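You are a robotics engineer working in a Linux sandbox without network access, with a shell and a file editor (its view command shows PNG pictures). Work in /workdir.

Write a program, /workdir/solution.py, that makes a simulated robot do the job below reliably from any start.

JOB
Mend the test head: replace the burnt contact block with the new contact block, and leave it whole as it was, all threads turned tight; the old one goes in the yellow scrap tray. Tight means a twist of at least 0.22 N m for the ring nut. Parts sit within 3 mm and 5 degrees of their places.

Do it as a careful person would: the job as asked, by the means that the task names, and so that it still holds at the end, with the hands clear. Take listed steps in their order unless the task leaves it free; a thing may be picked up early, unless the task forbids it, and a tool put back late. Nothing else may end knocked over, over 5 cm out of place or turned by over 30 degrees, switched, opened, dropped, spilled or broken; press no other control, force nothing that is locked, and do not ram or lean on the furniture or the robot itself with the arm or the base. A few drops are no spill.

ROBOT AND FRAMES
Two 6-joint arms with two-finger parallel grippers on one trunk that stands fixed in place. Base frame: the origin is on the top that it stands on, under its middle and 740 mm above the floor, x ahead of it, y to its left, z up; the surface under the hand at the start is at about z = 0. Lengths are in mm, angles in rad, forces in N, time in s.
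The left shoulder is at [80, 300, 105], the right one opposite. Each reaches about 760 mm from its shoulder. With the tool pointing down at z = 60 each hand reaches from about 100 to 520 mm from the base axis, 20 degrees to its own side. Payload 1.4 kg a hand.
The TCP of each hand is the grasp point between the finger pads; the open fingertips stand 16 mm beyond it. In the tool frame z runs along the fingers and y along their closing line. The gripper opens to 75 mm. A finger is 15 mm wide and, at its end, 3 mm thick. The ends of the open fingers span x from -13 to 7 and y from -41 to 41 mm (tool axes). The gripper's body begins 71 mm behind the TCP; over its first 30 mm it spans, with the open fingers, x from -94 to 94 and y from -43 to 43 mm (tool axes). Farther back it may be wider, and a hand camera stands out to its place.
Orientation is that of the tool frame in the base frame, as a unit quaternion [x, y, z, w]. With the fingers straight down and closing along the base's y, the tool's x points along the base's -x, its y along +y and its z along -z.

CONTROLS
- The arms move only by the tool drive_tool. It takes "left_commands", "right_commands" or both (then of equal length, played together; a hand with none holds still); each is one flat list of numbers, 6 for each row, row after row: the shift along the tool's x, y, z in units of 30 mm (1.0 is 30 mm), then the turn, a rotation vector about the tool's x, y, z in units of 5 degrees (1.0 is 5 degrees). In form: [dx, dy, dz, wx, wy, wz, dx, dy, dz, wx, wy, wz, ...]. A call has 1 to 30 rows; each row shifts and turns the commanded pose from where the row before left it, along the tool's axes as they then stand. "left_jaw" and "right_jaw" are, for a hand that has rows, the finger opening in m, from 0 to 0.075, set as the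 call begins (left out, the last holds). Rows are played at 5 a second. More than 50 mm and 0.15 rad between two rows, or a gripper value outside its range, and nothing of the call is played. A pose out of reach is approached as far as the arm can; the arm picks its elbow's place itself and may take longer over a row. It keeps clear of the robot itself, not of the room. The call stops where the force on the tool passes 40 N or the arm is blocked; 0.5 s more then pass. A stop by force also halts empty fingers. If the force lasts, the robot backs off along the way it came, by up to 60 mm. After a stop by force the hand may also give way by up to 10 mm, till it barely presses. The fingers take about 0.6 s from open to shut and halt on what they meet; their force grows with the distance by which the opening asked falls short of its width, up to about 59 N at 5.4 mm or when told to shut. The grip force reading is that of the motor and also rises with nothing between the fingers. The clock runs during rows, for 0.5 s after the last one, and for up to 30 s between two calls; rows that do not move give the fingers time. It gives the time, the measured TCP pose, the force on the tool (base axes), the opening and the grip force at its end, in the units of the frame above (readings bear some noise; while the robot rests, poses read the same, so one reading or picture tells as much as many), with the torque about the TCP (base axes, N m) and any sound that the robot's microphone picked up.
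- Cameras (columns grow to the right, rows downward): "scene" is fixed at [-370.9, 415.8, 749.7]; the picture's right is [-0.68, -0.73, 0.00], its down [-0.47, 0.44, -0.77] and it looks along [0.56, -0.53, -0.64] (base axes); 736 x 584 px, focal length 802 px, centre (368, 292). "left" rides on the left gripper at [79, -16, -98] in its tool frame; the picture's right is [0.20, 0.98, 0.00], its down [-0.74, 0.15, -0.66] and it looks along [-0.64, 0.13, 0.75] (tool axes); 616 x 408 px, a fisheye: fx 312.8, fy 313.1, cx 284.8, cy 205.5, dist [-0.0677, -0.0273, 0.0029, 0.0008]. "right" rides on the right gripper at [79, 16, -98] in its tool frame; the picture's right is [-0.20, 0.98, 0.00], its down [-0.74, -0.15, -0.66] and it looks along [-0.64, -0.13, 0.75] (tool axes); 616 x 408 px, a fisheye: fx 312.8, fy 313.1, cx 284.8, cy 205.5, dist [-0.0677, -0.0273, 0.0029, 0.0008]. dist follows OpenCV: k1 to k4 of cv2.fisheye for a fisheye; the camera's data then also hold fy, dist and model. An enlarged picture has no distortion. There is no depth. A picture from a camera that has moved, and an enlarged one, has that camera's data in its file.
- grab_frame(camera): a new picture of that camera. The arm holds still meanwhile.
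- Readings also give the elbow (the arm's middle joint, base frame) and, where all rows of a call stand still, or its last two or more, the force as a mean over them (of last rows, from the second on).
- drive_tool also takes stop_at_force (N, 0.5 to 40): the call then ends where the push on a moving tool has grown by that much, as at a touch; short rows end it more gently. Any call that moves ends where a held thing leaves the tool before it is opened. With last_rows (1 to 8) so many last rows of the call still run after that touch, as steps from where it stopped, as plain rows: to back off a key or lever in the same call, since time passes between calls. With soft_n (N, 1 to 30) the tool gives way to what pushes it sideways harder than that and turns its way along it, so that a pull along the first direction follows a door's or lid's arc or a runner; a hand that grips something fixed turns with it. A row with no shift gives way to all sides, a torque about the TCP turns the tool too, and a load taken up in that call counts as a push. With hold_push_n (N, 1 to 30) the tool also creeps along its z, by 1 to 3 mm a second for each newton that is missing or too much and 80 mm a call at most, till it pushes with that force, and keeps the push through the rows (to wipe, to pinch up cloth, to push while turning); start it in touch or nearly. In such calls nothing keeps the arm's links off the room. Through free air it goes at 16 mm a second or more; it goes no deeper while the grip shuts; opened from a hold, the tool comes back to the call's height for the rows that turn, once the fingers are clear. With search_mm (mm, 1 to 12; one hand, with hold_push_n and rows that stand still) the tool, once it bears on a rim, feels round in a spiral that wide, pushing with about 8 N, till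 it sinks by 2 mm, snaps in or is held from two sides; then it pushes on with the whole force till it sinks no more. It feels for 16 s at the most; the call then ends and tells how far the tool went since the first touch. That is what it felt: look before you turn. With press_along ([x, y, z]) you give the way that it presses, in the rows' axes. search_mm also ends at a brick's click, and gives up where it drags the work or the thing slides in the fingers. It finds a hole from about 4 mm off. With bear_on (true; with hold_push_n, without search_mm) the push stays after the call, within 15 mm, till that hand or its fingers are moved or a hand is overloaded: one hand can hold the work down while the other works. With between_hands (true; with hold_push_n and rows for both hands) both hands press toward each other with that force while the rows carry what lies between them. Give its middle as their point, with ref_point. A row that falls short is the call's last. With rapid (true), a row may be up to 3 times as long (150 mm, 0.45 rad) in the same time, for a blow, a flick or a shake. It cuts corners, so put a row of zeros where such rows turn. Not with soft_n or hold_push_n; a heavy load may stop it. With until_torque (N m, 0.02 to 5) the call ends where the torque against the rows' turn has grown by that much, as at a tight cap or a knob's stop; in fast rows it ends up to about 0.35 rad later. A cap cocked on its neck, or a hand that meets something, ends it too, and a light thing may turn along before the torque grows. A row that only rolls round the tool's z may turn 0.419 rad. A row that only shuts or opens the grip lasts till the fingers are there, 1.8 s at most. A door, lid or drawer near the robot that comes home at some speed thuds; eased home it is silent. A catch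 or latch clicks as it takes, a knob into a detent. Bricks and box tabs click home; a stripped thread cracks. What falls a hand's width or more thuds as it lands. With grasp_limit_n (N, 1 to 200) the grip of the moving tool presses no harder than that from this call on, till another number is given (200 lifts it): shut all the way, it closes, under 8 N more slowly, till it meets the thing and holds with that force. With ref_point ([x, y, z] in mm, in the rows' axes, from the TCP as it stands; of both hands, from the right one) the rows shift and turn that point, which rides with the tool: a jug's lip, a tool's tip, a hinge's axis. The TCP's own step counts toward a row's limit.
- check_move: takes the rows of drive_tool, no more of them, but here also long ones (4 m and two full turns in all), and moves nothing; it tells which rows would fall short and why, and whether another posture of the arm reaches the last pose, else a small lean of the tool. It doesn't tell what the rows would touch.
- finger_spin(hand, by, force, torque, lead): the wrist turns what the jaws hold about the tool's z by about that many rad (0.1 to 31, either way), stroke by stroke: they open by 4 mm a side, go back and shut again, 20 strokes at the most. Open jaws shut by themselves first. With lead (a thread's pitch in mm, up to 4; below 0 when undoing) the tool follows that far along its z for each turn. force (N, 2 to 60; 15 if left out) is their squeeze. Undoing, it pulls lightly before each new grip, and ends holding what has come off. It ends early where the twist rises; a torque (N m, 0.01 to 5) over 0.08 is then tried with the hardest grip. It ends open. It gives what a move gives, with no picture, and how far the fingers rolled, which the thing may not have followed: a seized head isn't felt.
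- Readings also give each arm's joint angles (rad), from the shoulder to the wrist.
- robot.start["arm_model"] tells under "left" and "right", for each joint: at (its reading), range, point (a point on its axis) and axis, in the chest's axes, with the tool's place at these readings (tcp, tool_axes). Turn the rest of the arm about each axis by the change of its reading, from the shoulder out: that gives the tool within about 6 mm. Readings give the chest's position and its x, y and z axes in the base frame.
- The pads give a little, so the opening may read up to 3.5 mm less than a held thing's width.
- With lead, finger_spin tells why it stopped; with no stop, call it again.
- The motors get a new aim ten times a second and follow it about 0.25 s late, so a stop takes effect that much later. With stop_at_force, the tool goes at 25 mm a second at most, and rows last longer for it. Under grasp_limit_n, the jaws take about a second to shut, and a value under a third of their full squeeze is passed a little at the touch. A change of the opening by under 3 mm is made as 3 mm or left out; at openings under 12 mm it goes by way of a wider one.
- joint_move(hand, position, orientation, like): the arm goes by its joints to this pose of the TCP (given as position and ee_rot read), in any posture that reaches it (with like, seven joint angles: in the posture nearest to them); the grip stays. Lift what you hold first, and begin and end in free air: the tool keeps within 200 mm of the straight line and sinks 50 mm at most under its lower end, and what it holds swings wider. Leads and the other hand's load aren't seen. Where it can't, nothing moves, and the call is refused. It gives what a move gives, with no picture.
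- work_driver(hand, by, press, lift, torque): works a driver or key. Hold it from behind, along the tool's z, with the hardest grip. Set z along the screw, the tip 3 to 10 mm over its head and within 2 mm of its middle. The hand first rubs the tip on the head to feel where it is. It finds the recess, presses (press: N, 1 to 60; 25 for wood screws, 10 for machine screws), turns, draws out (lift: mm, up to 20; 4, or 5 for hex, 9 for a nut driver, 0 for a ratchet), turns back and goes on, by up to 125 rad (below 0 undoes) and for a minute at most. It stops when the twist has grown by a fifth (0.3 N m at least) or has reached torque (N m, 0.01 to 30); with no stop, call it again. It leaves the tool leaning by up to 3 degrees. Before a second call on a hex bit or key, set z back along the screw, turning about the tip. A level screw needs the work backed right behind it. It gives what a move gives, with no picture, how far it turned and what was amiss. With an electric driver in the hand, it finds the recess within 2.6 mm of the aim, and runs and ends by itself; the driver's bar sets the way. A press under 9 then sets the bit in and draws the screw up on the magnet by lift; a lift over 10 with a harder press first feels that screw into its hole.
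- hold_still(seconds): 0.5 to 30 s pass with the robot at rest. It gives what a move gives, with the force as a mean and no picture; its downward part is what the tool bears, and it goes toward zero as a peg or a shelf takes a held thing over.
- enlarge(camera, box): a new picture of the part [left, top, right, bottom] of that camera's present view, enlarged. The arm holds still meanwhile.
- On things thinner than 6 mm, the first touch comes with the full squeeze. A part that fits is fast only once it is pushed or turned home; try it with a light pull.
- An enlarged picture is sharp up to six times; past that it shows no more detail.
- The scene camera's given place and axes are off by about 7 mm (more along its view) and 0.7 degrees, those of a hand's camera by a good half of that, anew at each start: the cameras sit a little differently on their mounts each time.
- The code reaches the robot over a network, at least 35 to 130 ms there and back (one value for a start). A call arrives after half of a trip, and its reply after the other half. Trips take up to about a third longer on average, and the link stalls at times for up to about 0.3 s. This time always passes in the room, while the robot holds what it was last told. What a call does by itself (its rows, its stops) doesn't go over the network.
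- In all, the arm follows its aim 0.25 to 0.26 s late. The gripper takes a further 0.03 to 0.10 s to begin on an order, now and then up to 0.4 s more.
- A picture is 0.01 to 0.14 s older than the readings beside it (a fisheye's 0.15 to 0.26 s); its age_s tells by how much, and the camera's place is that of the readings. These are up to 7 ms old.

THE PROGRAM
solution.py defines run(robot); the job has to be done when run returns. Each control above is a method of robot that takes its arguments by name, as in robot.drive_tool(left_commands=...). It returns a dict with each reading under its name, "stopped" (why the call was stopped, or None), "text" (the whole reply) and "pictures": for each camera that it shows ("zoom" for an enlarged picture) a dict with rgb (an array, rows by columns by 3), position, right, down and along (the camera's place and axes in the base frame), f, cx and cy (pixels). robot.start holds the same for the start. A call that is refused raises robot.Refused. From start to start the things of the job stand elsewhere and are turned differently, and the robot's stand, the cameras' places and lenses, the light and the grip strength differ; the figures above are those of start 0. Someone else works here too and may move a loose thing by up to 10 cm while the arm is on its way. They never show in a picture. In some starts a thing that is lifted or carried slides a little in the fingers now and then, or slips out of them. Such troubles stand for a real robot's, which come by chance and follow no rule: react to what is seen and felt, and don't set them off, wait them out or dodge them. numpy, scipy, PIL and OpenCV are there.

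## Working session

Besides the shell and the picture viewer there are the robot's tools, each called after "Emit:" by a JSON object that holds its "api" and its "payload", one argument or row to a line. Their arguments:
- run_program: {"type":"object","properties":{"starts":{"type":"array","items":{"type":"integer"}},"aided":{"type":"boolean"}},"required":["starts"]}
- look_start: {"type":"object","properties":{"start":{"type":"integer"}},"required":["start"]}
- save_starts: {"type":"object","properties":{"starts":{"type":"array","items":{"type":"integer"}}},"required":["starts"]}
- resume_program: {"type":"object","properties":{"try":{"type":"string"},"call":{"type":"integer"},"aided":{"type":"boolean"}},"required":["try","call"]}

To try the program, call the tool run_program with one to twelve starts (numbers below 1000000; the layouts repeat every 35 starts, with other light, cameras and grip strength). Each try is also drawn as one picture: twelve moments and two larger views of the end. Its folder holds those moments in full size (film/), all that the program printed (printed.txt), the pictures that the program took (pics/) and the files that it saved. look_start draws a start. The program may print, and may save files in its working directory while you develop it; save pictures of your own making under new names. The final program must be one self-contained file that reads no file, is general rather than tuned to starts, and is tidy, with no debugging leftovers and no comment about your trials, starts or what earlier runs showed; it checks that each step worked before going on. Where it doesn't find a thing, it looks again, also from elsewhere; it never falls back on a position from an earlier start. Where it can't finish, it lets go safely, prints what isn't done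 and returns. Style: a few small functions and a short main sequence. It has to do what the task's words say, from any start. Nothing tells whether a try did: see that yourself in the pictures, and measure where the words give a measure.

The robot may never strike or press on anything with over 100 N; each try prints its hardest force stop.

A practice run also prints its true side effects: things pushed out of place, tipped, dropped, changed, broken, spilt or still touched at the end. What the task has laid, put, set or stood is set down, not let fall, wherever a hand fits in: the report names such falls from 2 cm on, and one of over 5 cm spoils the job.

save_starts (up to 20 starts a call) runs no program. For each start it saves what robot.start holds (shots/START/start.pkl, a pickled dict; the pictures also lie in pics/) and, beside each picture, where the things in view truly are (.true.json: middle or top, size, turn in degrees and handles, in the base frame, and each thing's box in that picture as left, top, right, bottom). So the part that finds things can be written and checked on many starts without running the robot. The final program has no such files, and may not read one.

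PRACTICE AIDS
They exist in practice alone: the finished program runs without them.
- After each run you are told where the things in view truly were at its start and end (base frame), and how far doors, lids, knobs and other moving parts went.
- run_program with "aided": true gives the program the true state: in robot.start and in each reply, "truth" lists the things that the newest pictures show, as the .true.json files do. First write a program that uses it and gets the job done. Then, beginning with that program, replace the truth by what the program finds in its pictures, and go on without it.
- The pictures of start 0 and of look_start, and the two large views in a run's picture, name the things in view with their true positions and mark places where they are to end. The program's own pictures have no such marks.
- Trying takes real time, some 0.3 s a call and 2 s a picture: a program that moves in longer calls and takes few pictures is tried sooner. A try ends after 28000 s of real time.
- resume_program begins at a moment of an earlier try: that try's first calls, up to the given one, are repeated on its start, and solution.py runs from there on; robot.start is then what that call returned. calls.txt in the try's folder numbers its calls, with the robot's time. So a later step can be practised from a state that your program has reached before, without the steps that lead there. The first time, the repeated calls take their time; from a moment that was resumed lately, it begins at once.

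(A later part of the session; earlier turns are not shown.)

View /workdir/dev/m.png

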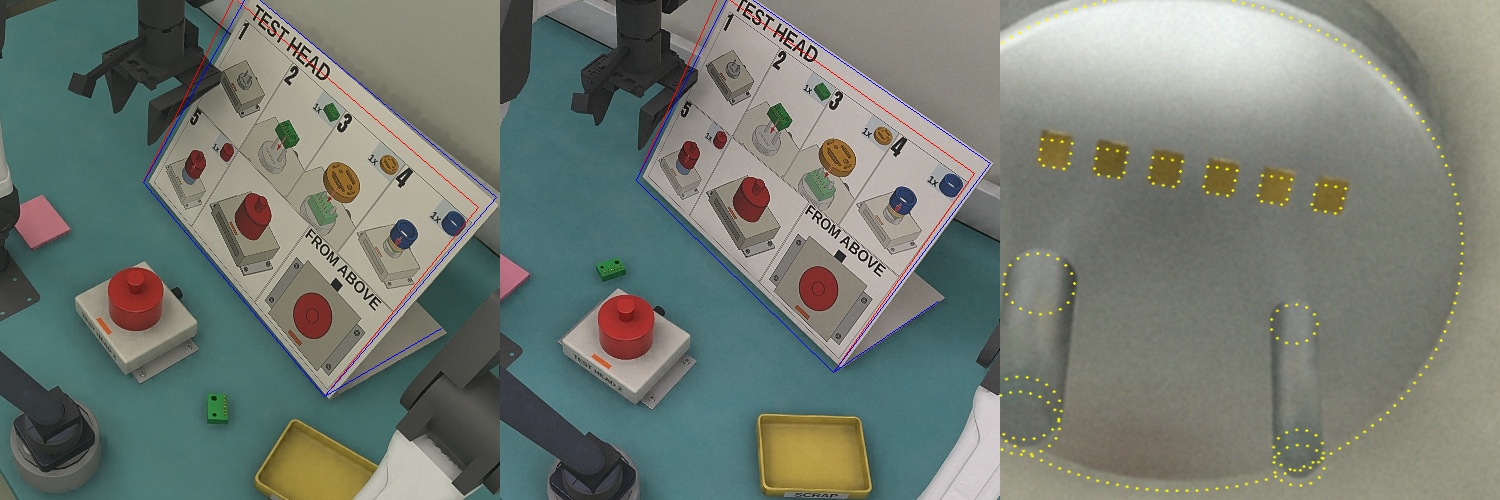

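```bash
cd /workdir; ls; ls dev runs; wc -l dev/*.py; cat dev/base.py
```

```text
dev
pics
runs
shots
solution.py
start0
dev:
__pycache__
base.py
c1.py
c2.py
c3.py
c4.py
c5.py
c6.py
hand.py
kin.py
lv.py
m.png
mont.py
sheet0.png
sheet1.png
sheet2.png
sheet3.png
tab.py
v2.py
vis.py

runs:
002_start1
004_start3
005_start3
006_start3
007_start6
008_start3
009_start3
010_start3
011_start3
012_start3
013_start1
014_start1
   49 dev/base.py
   16 dev/c1.py
   10 dev/c2.py
   40 dev/c3.py
   26 dev/c4.py
   31 dev/c5.py
   19 dev/c6.py
   23 dev/hand.py
   35 dev/kin.py
    5 dev/lv.py
   17 dev/mont.py
   16 dev/tab.py
   49 dev/v2.py
  136 dev/vis.py
  472 total
import numpy as np, cv2, pickle, time
from scipy.spatial.transform import Rotation as Rot
np.set_printoptions(precision=2,suppress=True,linewidth=170)
def pose(R=np.eye(3),p=(0,0,0)):
    T=np.eye(4);T[:3,:3]=R;T[:3,3]=p;return T
def inv(T): return pose(T[:3,:3].T,-T[:3,:3].T@T[:3,3])
def rotv(v): return Rot.from_rotvec(v).as_matrix()
def logr(R): return Rot.from_matrix(R).as_rotvec()
def rz(a): return rotv([0,0,a])
def wrap(a): return (a+np.pi)%(2*np.pi)-np.pi
DOWN=np.diag([-1.,1,-1])
def down(p,yaw): return pose(rz(yaw)@DOWN,p)
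def yaw_of(T): return np.arctan2(-T[1,0],-T[0,0])
class Arm:
    def __init__(s,robot,side):
        s.robot=robot;s.side=side;s.sign=1 if side=='left' else -1
        s.base=np.array([60.,300*s.sign,0]);s.take(robot.start);s.log=[]
    def take(s,r):
        s.r=r
        s.T=pose(Rot.from_quat(r[s.side+'_ee_rot']).as_matrix(),r[s.side+'_position'])
        s.q=np.array(r[s.side+'_joint angles']);s.F=np.array(r[s.side+'_ft_force']);s.width=r[s.side+'_width']
        return r
    def rows(s,steps,jaw=None,**kw):
        rows=np.array(steps,float).reshape(-1,6)/([30]*3+[np.radians(5)]*3)
        kw[s.side+'_commands']=rows.ravel().tolist()
        if jaw is not None: kw[s.side+'_jaw']=jaw/1000
        return s.take(s.robot.drive_tool(**kw))
    def follow(s,path,**kw):
        st=[np.r_[(D:=inv(A)@B)[:3,3],logr(D[:3,:3])] for A,B in zip(path,path[1:])]
        for i in range(0,len(st),30): r=s.rows(st[i:i+30],**kw)
        return r
    def line(s,T,step=25,**kw):
        w=logr(T[:3,:3]@s.T[:3,:3].T);d=T[:3,3]-s.T[:3,3]
        n=int(max(np.linalg.norm(d)/step,np.linalg.norm(w)/.12))+1
        return s.follow([pose(rotv(w*t)@s.T[:3,:3],s.T[:3,3]+d*t) for t in np.linspace(0,1,n+1)],**kw)
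    def goto(s,T,n=2,**kw):
        for i in range(n): r=s.line(T,**kw)
        return r
    def jaw(s,w,n=4,**kw): return s.rows([0]*6*n,jaw=w,**kw)
    def shot(s,box=None,tag=''):
        r=s.robot.enlarge(camera=s.side,box=box) if box else s.robot.grab_frame(camera=s.side)
        p=list(r['pictures'].values())[0]
        s.log.append(dict(p,T=s.T.copy(),q=s.q.copy(),width=s.width,tag=tag,truth=r.get('truth'),side=s.side))
        return p
    def save(s): pickle.dump(s.log,open(f'log_{s.side}.pkl','wb'))
    def say(s,tag=''):
        r=s.r
        tilt=np.degrees(logr(s.T[:3,:3]@down((0,0,0),yaw_of(s.T))[:3,:3].T))
        print(tag,f"t{r['time_s']:.0f}",s.T[:3,3],f'yaw {np.degrees(yaw_of(s.T)):.1f}',tilt[:2],'F',s.F,'w',s.width,r[s.side+'_grasp_force'],r['stopped'] or '',[k+': '+str(r[k]) for k in r if not k.startswith(('left_','right_','chest','time_s','text','stopped','truth','pictures','arm_model'))] or '')
```

```bash
cd /workdir; cat dev/vis.py; cat dev/v2.py; cat dev/hand.py
```

```text
from base import *
from scipy.ndimage import map_coordinates
class View:
    def __init__(s,pic):
        s.rgb=pic['rgb'];s.f=np.array([pic['f'],pic.get('fy',pic['f'])]);s.c=np.array([pic['cx'],pic['cy']]);s.k=pic.get('dist')
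        R=np.array([pic['right'],pic['down'],pic['along']],float).T
        s.T=pose(Rot.from_matrix(R).as_matrix(),pic['position']);s.eye=s.T[:3,3]
        s.img=cv2.GaussianBlur(s.rgb.astype(np.float32),(0,0),.8);s.masks={}
    def plane(s,P):
        Q=(np.asarray(P,float)-s.eye)@s.T[:3,:3]
        return Q[...,:2]/np.maximum(Q[...,2:],1e-3)
    def bend(s,a): return a*(1+sum(k*a**(2*i+2) for i,k in enumerate(s.k)))
    def px(s,P):
        u=s.plane(P)
        if s.k is not None:
            r=np.linalg.norm(u,axis=-1,keepdims=True)+1e-9
            u=u*s.bend(np.minimum(np.arctan(r),1.4))/r
        return u*s.f+s.c-.5
    def ray(s,px):
        u=(np.asarray(px,float)+.5-s.c)/s.f
        if s.k is not None:
            r=np.linalg.norm(u,axis=-1,keepdims=True)+1e-9;a=np.linspace(0,1.3,400)
            u=u*np.tan(np.interp(r,s.bend(a),a))/r
        return np.concatenate([u,np.ones_like(u[...,:1])],-1)@s.T[:3,:3].T
    def hit(s,px,z):
        d=s.ray(px);return s.eye+d*(z-s.eye[2])/d[...,2:]
    def mask(s,name):
        if name not in s.masks: s.masks[name]=classify(s.img,name).astype(np.float32)
        return s.masks[name]
def classify(img,name):
    if name[0]=='!': return ~classify(img,name[1:])
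    h,sat,v=cv2.split(cv2.cvtColor(img/255,cv2.COLOR_RGB2HSV))
    lo,hi,s0,s1,v0,v1=COLOURS[name]
    return ((h-lo)%360<=hi-lo)&(sat>=s0)&(sat<=s1)&(v>=v0)&(v<=v1)
COLOURS=dict(table=(155,205,.22,1,.12,1),red=(-15,10,.55,1,.12,1),stripe=(10,32,.55,1,.4,1),pale=(0,360,0,.25,.27,1),
  green=(105,152,.45,1,.12,1),blue=(207,245,.45,1,.1,1),amber=(22,46,.6,1,.2,1),yellow=(42,62,.55,1,.2,1),dark=(0,360,0,1,0,.25),finger=(0,360,0,.3,0,.3))
def cyl(r,z0,z1=None,r1=None,at=(0,0),n=48):
    a=np.arange(n)*2*np.pi/n
    ring=lambda r,z:np.c_[at[0]+r*np.cos(a),at[1]+r*np.sin(a),np.full(n,z)]
    return ring(r,z0) if z1 is None else np.r_[ring(r,z0),ring(r if r1 is None else r1,z1)]
def box(xs,ys,zs,r=0):
    C=np.array([(x,y,z) for x in xs for y in ys for z in zs],float)
    if not r: return C
    S=np.sign(C-C.mean(0));a=np.linspace(0,np.pi/2,6)
    D=np.array([(np.cos(u)*np.cos(v),np.sin(u)*np.cos(v),np.sin(v)) for u in a for v in a])
    return (C[:,None]+S[:,None]*(D-1)*r).reshape(-1,3)
def app(T,P): return np.asarray(P)@T[:3,:3].T+T[:3,3]
def outline(view,X,model,step):
    """samples: solid index, vertex a, b, t"""
    hulls=[]
    for V,*_ in model:
        u=view.plane(app(X,V)).astype(np.float32)*view.f[0]
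        u=u.astype(np.float32);i=cv2.convexHull(u,returnPoints=False).ravel();hulls.append((i,u[i]))
    out=[]
    for k,((V,cin,cout,*opt),(i,u)) in enumerate(zip(model,hulls)):
        if cin is None or len(i)<3: continue
        L=np.linalg.norm(np.roll(u,-1,0)-u,axis=1);cum=np.r_[0,np.cumsum(L)]
        d=np.linspace(0,cum[-1],int(np.clip(cum[-1]/step,10,300)),endpoint=False)+.01
        e=np.searchsorted(cum,d)-1;t=(d-cum[e])/L[e];e2=(e+1)%len(i)
        p=u[e]+(u[e2]-u[e])*t[:,None];keep=np.ones(len(p),bool)
        for j in range(k):
            w=hulls[j][1];E=np.roll(w,-1,0)-w;E=E/(np.linalg.norm(E,axis=1,keepdims=True)+1e-9)
            dd=(p[:,None,1]-w[:,1])*E[:,0]-(p[:,None,0]-w[:,0])*E[:,1]
            keep&=dd.min(1)<-2
        out.append(np.c_[np.full(len(p),k),i[e],i[e2],t][keep])
    return np.concatenate(out)
def points(model,S):
    off=np.cumsum([0]+[len(m[0]) for m in model]);V=np.concatenate([m[0] for m in model])
    k=S[:,0].astype(int);A=V[off[k]+S[:,1].astype(int)];B=V[off[k]+S[:,2].astype(int)]
    return A+(B-A)*S[:,3:4],(B-A)/np.linalg.norm(B-A,axis=1,keepdims=True)
def sample(img,p): return cv2.remap(img,p[...,0].astype(np.float32),p[...,1].astype(np.float32),cv2.INTER_LINEAR,borderMode=cv2.BORDER_CONSTANT,borderValue=0)
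def measure(view,X,model,reach,step=5):
    S=outline(view,X,model,step);P,D=points(model,S)
    p=view.px(app(X,P));t=view.px(app(X,P+D*.1))-p;t/=np.linalg.norm(t,axis=1,keepdims=True)+1e-12
    n=np.c_[t[:,1],-t[:,0]];W=4;o=np.arange(-reach-W,reach+W+1)
    line=p[:,None]+n[:,None]*o[None,:,None]
    cin=np.zeros(line.shape[:2]);cout=cin.copy()
    for k,(V,a,b,*_) in enumerate(model):
        m=S[:,0]==k
        if m.any(): cin[m]=sample(view.mask(a),line[m]);cout[m]=sample(view.mask(b),line[m])
    L=2*reach+1
    score=np.minimum(sum(cin[:,j:j+L] for j in range(W)),sum(cout[:,W+1+j:W+1+j+L] for j in range(W)))/W
    score=score+.1*(sum(cin[:,j:j+L]+cout[:,W+1+j:W+1+j+L] for j in range(W))/W-2)
    best=np.argmax(score-.25*np.abs(o[W:-W])/reach,1);ok=score[np.arange(len(p)),best]>.6
    m=p+n*(best-reach)[:,None]
    oo=np.arange(-3.5,3.6,.5)
    prof=sum(sample(view.img,m[:,None]+n[:,None]*oo[None,:,None]+t[:,None]*j) for j in (-1.5,0,1.5))/3
    dc=prof[:,-2:].mean(1)-prof[:,:2].mean(1)
    g=np.maximum(np.einsum('ijk,ik->ij',np.diff(prof,axis=1),dc),0)**2
    m=m+n*((g*(oo[1:]-.25)).sum(1)/(g.sum(1)+1e-9))[:,None]
    H,Wd=view.rgb.shape[:2];inside=(p>4).all(1)&(p<[Wd-5,H-5]).all(1)
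    return S[ok&inside],m[ok&inside],n[ok&inside],inside.sum()
def step(X,d): return X@pose(rotv(d[3:]),d[:3])
def fit(view,X0,model,sigma=(20,20,20,.1,.1,.1),reaches=(30,20,12,6,4,3)):
    X=X0;sg=np.array(sigma,float)
    for reach in reaches:
        S,m,n,N=measure(view,X,model,reach)
        if len(S)<8: return X,0,99
        P,_=points(model,S);res=lambda X:((view.px(app(X,P))-m)*n).sum(1)
        for c in (1,.5,.25):
            r=res(X);J=np.array([(res(step(X,e*1e-4))-r)/1e-4 for e in np.eye(6)]).T
            w=1/(1+(r/max(reach*c*.7,.6))**2)**2/max(reach/3,1)**2
            E=inv(X0)@X;e=np.r_[E[:3,3],logr(E[:3,:3])]
            X=step(X,-np.linalg.solve(J.T@(J*w[:,None])+np.diag(sg**-2),J.T@(w*r)+e/sg**2))
    r=res(X);good=np.abs(r)<1.5
    return X,good.sum()/max(N,1),np.sqrt(np.mean(r[good]**2))
def draw(view,X,model,scale=1,im=None):
    if im is None: im=cv2.resize(view.rgb,None,fx=scale,fy=scale,interpolation=cv2.INTER_CUBIC).copy()
    S=outline(view,X,model,5);P,_=points(model,S)
    for p in view.px(app(X,P)): cv2.circle(im,tuple(np.round(((p+.5)*scale-.5)*16).astype(int).clip(-99999,99999).tolist()),12,(255,255,0),-1,cv2.LINE_AA,4)
    return im
def sheet(ims,out,cols=3,w=None):
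    if w: ims=[cv2.resize(i,(w,int(i.shape[0]*w/i.shape[1])),interpolation=cv2.INTER_AREA) for i in ims]
    H=max(i.shape[0] for i in ims);W=max(i.shape[1] for i in ims);M=np.zeros((H*((len(ims)+cols-1)//cols),W*cols,3),np.uint8)
    for k,i in enumerate(ims): M[k//cols*H:k//cols*H+i.shape[0],k%cols*W:k%cols*W+i.shape[1]]=i
    cv2.imwrite(out,M[...,::-1])
def bundle(views,Xs,make,par,free,reaches=(8,5,3,3),psig=None):
    """joint fit of poses and model parameters; make(par,i)->model"""
    par=dict(par);Xs=list(Xs);n=len(views)
    for reach in reaches:
        M=[measure(v,X,make(par,i),reach) for i,(v,X) in enumerate(zip(views,Xs))]
        for it in range(3):
            H=np.eye(6*n+len(free))*1e-4;g=np.zeros(len(H));rr=[]
            for i,(v,(S,m,nn,N)) in enumerate(zip(views,M)):
                res=lambda X,par:((v.px(app(X,points(make(par,i),S)[0]))-m)*nn).sum(1)
                r=res(Xs[i],par);rr.append(r)
                J=np.array([(res(step(Xs[i],e*1e-4),par)-r)/1e-4 for e in np.eye(6)]+[(res(Xs[i],{**par,k:par[k]+1e-3})-r)/1e-3 for k in free]).T
                w=1/(1+(r/max(reach/3/(it+1),.5))**2)**2;ix=np.r_[6*i:6*i+6,6*n:len(H)]
                H[np.ix_(ix,ix)]+=J.T@(J*w[:,None]);g[ix]+=J.T@(w*r)
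            H[6*n:,6*n:]+=np.eye(len(free))*.2
            H[:6*n,:6*n]+=np.diag(np.tile([.01,.01,.01,10,10,10],n))
            d=-np.linalg.solve(H,g);Xs=[step(X,d[6*i:6*i+6]) for i,X in enumerate(Xs)]
            for k,x in zip(free,d[6*n:]): par[k]+=x
    rr=np.concatenate(rr);print('rms',np.sqrt(np.mean(rr[abs(rr)<1.5]**2)),'in',np.mean(abs(rr)<1.5),len(rr))
    print({k:round(float(par[k]),2) for k in free},np.sqrt(np.diag(np.linalg.inv(H))[6*n:])*.4)
    return Xs,par
from vis import *
import vis
COLOURS.update(red=(-15,12,.38,1,.12,1),amber=(30,50,.5,1,.2,1),blue=(203,245,.3,1,.1,1),green=(105,152,.45,1,.1,1),gold=(30,55,.35,1,.2,1))
def outline(view,X,model,step):
    out=[];hide=[]
    for k,(V,cin,cout) in enumerate(model):
        u=(view.plane(app(X,V))*view.f[0]).astype(np.float32);i=cv2.convexHull(u).astype(float) ;i=cv2.convexHull(u,returnPoints=False).ravel();u=u[i]
        flat=np.ptp(V[:,2])==0
        if cin is not None and len(i)>2:
            L=np.linalg.norm(np.roll(u,-1,0)-u,axis=1);cum=np.r_[0,np.cumsum(L)]
            d=np.linspace(0,cum[-1],int(np.clip(cum[-1]/step,10,300)),endpoint=False)+.01
            e=np.searchsorted(cum,d)-1;t=(d-cum[e])/L[e];e2=(e+1)%len(i)
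            p=u[e]+(u[e2]-u[e])*t[:,None];keep=np.ones(len(p),bool)
            for w,occ in hide:
                if flat and not occ: continue
                E=np.roll(w,-1,0)-w;E=E/(np.linalg.norm(E,axis=1,keepdims=True)+1e-9)
                keep&=((p[:,None,1]-w[:,1])*E[:,0]-(p[:,None,0]-w[:,0])*E[:,1]).min(1)<-3
            out.append(np.c_[np.full(len(p),k),i[e],i[e2],t][keep])
        if not flat: hide.append((u,cin is None))
    return np.concatenate(out)
def measure(view,X,model,reach,step=5):
    S=outline(view,X,model,step);P,D=points(model,S)
    p=view.px(app(X,P));t=view.px(app(X,P+D*.1))-p;t/=np.linalg.norm(t,axis=1,keepdims=True)+1e-12
    n=np.c_[t[:,1],-t[:,0]];W=4;o=np.arange(-reach-W,reach+W+1);L=2*reach+1
    line=p[:,None]+n[:,None]*o[None,:,None];score=np.zeros((len(p),L))
    I=lambda a:sum(a[:,j:j+L] for j in range(W))/W;O=lambda a:sum(a[:,W+1+j:W+1+j+L] for j in range(W))/W
    for k,(V,a,b) in enumerate(model):
        m=S[:,0]==k
        if not m.any(): continue
        B=sample(view.mask(b),line[m])
        if a in('hole','crease'):
            lum=np.log(sample(view.img,line[m]).max(2)+8);d=O(lum)-I(lum)
            score[m]=np.tanh(d/.3)*(O(B)>.4) if a=='hole' else np.tanh(abs(d)/.1)*np.minimum(I(B),O(B))*(reach<10)
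        else:
            A=sample(view.mask(a),line[m]);score[m]=np.minimum(I(A),O(B))+.1*(I(A)+O(B)-2)
    best=np.argmax(score-.25*np.abs(o[W:-W])/reach,1);ok=score[np.arange(len(p)),best]>.55
    m=p+n*(best-reach)[:,None];oo=np.arange(-3.5,3.6,.5)
    for it in range(2):
        prof=sum(sample(view.img,m[:,None]+n[:,None]*oo[None,:,None]+t[:,None]*j) for j in (-1.5,0,1.5))/3
        dc=prof[:,-2:].mean(1)-prof[:,:2].mean(1)
        g=np.maximum(np.einsum('ijk,ik->ij',np.diff(prof,axis=1),dc),0)**2
        m=m+n*((g*(oo[1:]-.25)).sum(1)/(g.sum(1)+1e-9))[:,None]
    H,Wd=view.rgb.shape[:2];inside=(p>4).all(1)&(p<[Wd-5,H-5]).all(1)
    return S[ok&inside],m[ok&inside],n[ok&inside],inside.sum()
vis.outline=outline;vis.measure=measure
def mv(l):
    v=View(l);v.T=l['T']@inv(l['M'])@inv(l['T'])@v.T;v.eye=v.T[:3,3];return v
def centroid(v,name,z):
    n,lab,st,c=cv2.connectedComponentsWithStats(v.mask(name).astype(np.uint8));return v.hit(c[1+st[1:,4].argmax()],z)-[0,0,z]
from vis import *
COLOURS['red']=(-15,12,.38,1,.12,1)
def fingers(w):
    out=[]
    for s in (1,-1):
        sec=lambda z,xb,xf,t,yo:[(xb,s*(w/2+yo),z),(xf,s*(w/2+yo),z),(xf,s*(w/2+t),z)]
        a=sec(16,-6.2,6,2.75,0);b=sec(-10.1,-26.2,6.4,7,0);c=sec(-30,-47.2,6.1,15.5,2.2)
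        out+=[(np.array(a+b),'finger','!finger'),(np.array(b+c),'finger','!finger')]
    return out
HEAD=[(box((-50,-44),(-14,14),(34.2,)),'stripe','pale'),(box((-55,55),(-60,60),(3,34),4.2),'pale','table'),(box((-45,45),(-78,78),(0,3)),'pale','table')]
class Hand(Arm):
    M=np.eye(4)
    def view(s,box=None,tag=''):
        v=View(s.shot(box,tag));v.T=s.T@inv(s.M)@inv(s.T)@v.T;v.eye=v.T[:3,3];s.log[-1]['M']=s.M;return v
    def calibrate(s):
        v=s.view([165,110,405,350]);X,q,r=fit(v,s.T,fingers(s.width),sigma=(4,4,4,.004,.004,.004),reaches=(50,40,30,20,12,6,4,3));s.M=inv(s.T)@X;print('mount',s.M[:3,3],q,r)
    def head(s,X,extra=[]):
        v=s.view([150,0,430,280]);X,q,r=fit(v,X,extra+HEAD);print('head',X[:3,3],np.degrees(logr(X[:3,:3])),round(q,2),round(r,2));s.log[-1]['X']=X;return X
def resume(robot,side,run):
    robot.start=robot.hold_still(seconds=.5);a=Hand(robot,side);a.M,X=pickle.load(open(f'/workdir/runs/{run}/state.pkl','rb'));return a,X
def tr(a,*names): return [(t['name'][:5],t['centre'],t['yaw'],t['tilt'],t['foot_top_z']) for t in a.log[-1]['truth'] if t['name'].split()[0] in names]
def rel(a,X):
    D=inv(X)@a.T;return f"rel {D[:3,3]} yaw {np.degrees(yaw_of(D)):.1f} tilt {np.degrees(D[:2,2])} F {a.F} M {a.r[a.side+'_moment']} w {a.width} {(a.r['stopped'] or '')[:70]} {[k+': '+str(a.r[k]) for k in a.r if not k.startswith(('left','right','chest','time_s','text','stopped','truth','pictures','arm_model'))] or ''}"
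```

```bash
cd /workdir; cat dev/kin.py; cat dev/tab.py; cat dev/lv.py dev/mont.py; ls runs/012_start3; ls runs/012_start3/* | head -30; cat runs/012_start3/printed.txt | cut -c1-260 | head -120
```

```text
import numpy as np, pickle
from scipy.spatial.transform import Rotation as Rot
def fk(m,q,chest=np.array([0,0,105.])):
    T=np.eye(4)
    for i in range(7):
        a=np.array(m['axis'][i]); 
        if not a.any(): continue
        a=a/np.linalg.norm(a)
        R=Rot.from_rotvec(a*(q[i]-m['at'][i])).as_matrix(); p=np.array(m['point'][i])
        A=np.eye(4);A[:3,:3]=R;A[:3,3]=p-R@p
        T=T@A
    B=np.eye(4);B[:3,:3]=np.array(m['tool_axes']).T;B[:3,3]=m['tcp']
    T=T@B;T[:3,3]+=chest
    return T
if __name__=='__main__':
    np.set_printoptions(precision=3,suppress=True,linewidth=150)
    for s in (0,3,12):
      d=pickle.load(open(f'shots/{s}/start.pkl','rb'))
      for side in ('left','right'):
        m=d['arm_model'][side]
        q=[0,0,0,np.pi/2,np.pi/2,np.pi/2,0]
        print(fk(m,q)[:3].ravel())
        # joints at the reference posture
        T=np.eye(4)
        for i in range(7):
            a=np.array(m['axis'][i])
            if not a.any(): continue
            a=a/np.linalg.norm(a);p=np.array(m['point'][i])
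            if s==0: print(i,T[:3,:3]@p+T[:3,3],T[:3,:3]@a)
            R=Rot.from_rotvec(a*(q[i]-m['at'][i])).as_matrix()
            A=np.eye(4);A[:3,:3]=R;A[:3,3]=p-R@p
            T=T@A
    for s in range(35):
      d=pickle.load(open(f'shots/{s}/start.pkl','rb'))
      print(s,d['left_position'],d['right_position'],d['left_ee_rot'],d['right_ee_rot'], d['pictures']['scene']['position'],d['pictures']['scene']['f'],d['pictures']['left']['f'])
import json,pickle,glob
import numpy as np
from PIL import Image
ims=[]
for s in range(35):
    th={}
    for c in ['scene','left','right']:
        for t in json.load(open(f'shots/{s}/pics/000_{c}.true.json'))['things']:
            if 'centre' in t: th.setdefault(t['name'],(t,c))
    d=pickle.load(open(f'shots/{s}/start.pkl','rb'))
    print(s,' | '.join(f"{n[:7]}{'' if c=='scene' else '*'} {t['centre'][0]:.0f},{t['centre'][1]:.0f} y{t['yaw']:.0f} {'x'.join(str(int(v)) for v in t['size']) if s<3 or n[:3] in('new','dus') else ''}" for n,(t,c) in sorted(th.items())))
    ims.append(d['pictures']['scene']['rgb'])
for k in range(0,35,9):
    g=ims[k:k+9]
    while len(g)<9: g.append(g[0]*0)
    Image.fromarray(np.vstack([np.hstack(g[i:i+3]) for i in (0,3,6)])).save(f'dev/sheet{k//9}.png')
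import sys,glob
from vis import *
run=glob.glob(f'/workdir/runs/{int(sys.argv[1]):03d}_*')[0]
L=pickle.load(open(glob.glob(run+'/log_*.pkl')[0],'rb'));print(len(L))
sheet([L[int(i)]['rgb'] for i in sys.argv[4:]],'/workdir/dev/m.png',int(sys.argv[2]),int(sys.argv[3]))
import sys,glob
import numpy as np
from PIL import Image, ImageDraw
def mont(files,out,cols=3,w=None):
    ims=[Image.open(f).convert('RGB') for f in files]
    W=w or max(i.width for i in ims)
    ims=[i.resize((W,int(i.height*W/i.width)),Image.LANCZOS) if w else i for i in ims]
    H=max(i.height for i in ims)
    rows=(len(ims)+cols-1)//cols
    M=Image.new('RGB',(W*cols,H*rows))
    for k,(i,f) in enumerate(zip(ims,files)):
        ImageDraw.Draw(i).text((3,3),f.split('/')[-1],fill=(255,255,0))
        M.paste(i,((k%cols)*W,(k//cols)*H))
    M.save(out)
if __name__=='__main__':
    out,cols,w=sys.argv[1],int(sys.argv[2]),int(sys.argv[3])
    mont(sys.argv[4:],out,cols,w or None)
calls.txt
film
film.png
log_left.pkl
pics
printed.txt
solution.py
state.pkl
runs/012_start3/calls.txt
runs/012_start3/film.png
runs/012_start3/log_left.pkl
runs/012_start3/printed.txt
runs/012_start3/solution.py
runs/012_start3/state.pkl

runs/012_start3/film:
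00_142s.png
01_150s.png
02_168s.png
03_177s.png
04_197s.png
05_209s.png
06_233s.png
07_246s.png
08_278s.png
09_294s.png
10_328s.png
11_328s.png

runs/012_start3/pics:
138_zoom.json
138_zoom.png
140_zoom.json
140_zoom.png
145_zoom.json
145_zoom.png
148_zoom.json
148_zoom.png
rel [ -0.44   0.   110.07] yaw -60.1 tilt [-0.29  0.16] F [-0.3  0.6 -1.8] M [-0.04, -0.02, 0.0] w 56.4  
park rel [-110.14   46.44   62.76] yaw -89.8 tilt [ 0.44 -0.33] F [ 0.7 -0.9 -0.3] M [-0.01, 0.02, 0.0] w 56.4  
[('ring ', [63.0, 153.0, 16.0], 35.0, 0, [0.0, 31.0])]
head [177.92 107.94   1.6 ] [ 0.71  1.84 -2.07] 0.82 0.17
head [178.04 107.3    1.07] [ 0.84  1.94 -3.21] 0.75 0.19
head [176.77 109.42   0.8 ] [ 1.06  1.89 -1.5 ] 0.66 0.28
head [178.05 106.97   1.35] [ 0.82  2.06 -2.84] 0.75 0.23
rel [ 0.25  0.44 72.71] yaw -90.2 tilt [0.11 0.16] F [0.4 0.5 1.7] M [-0.01, 0.0, -0.02] w 46.8  
rel [-0.62  2.82 93.76] yaw -90.1 tilt [-0.57  1.28] F [ 0.6  0.1 -1.1] M [-0.02, 0.0, -0.01] w 46.8  
park rel [73.61 99.56 17.4 ] yaw -49.9 tilt [-0.31 -0.22] F [-0.8 -0.3 -0.2] M [-0.01, 0.02, -0.01] w 46.8 stopped in row 2 (left hand): the force on the tool changed by as much 
[('guide', [255.0, 199.0, 6.0], -50.0, 0, [0.0, 11.0])]
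head [176.35 106.07   2.12] [ 0.92  2.03 -2.49] 0.81 0.17
head [177.94 106.95   1.4 ] [ 0.79  2.14 -3.1 ] 0.76 0.19
head [176.27 108.49   0.64] [ 1.06  1.9  -1.82] 0.67 0.29
head [178.59 107.05   0.93] [ 0.82  2.01 -2.88] 0.72 0.24
rel [ 0.34  0.51 61.92] yaw -90.2 tilt [-0.02  0.24] F [ 2.2  0.3 -0.3] M [-0.03, 0.02, 0.01] w 23.5  
rel [-0.08  1.51 89.81] yaw -90.1 tilt [-0.53  1.04] F [ 0.1  0.2 -0.6] M [0.02, -0.03, 0.01] w 23.5  
park rel [  70.11 -110.24   23.24] yaw -70.0 tilt [-0.29  0.09] F [-0.1  0.6 -0.7] M [-0.01, -0.03, 0.03] w 23.5 stopped in row 2 (left hand): the force on the tool changed by as much 
[('burnt', [238.0, -13.0, 10.0], -70.0, 0, [0.0, 21.0])]
head [177.53 109.31   1.48] [ 0.68  2.   -2.14] 0.82 0.16
head [177.86 106.9    0.82] [ 0.61  1.94 -2.86] 0.77 0.22
head [176.26 108.57   0.95] [ 1.06  1.88 -1.52] 0.67 0.31
head [175.89 104.99  -0.1 ] [ 0.69  1.91 -2.62] 0.7 0.47
head [176.09 104.48   0.32] [ 0.87  1.79 -2.37] 0.71 0.54
touch rel [-5.41 48.85 51.14] yaw -59.7 tilt [0.1  0.11] F [ 0.6 -0.1 -0.6] M [0.0, 0.01, -0.01] w 0.0 stopped in row 1 (left hand): the force on the tool changed by as much 
[(0, 'ring held'), (1, 'ring held'), (2, 'ring table'), (3, 'ring table'), (4, 'ring table'), (6, 'plate on head'), (8, 'plate on head'), (10, 'plate on head'), (12, 'plate gripped'), (13, 'plate held'), (14, 'guide held'), (15, 'guide table'), (16, 'guide tab
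```

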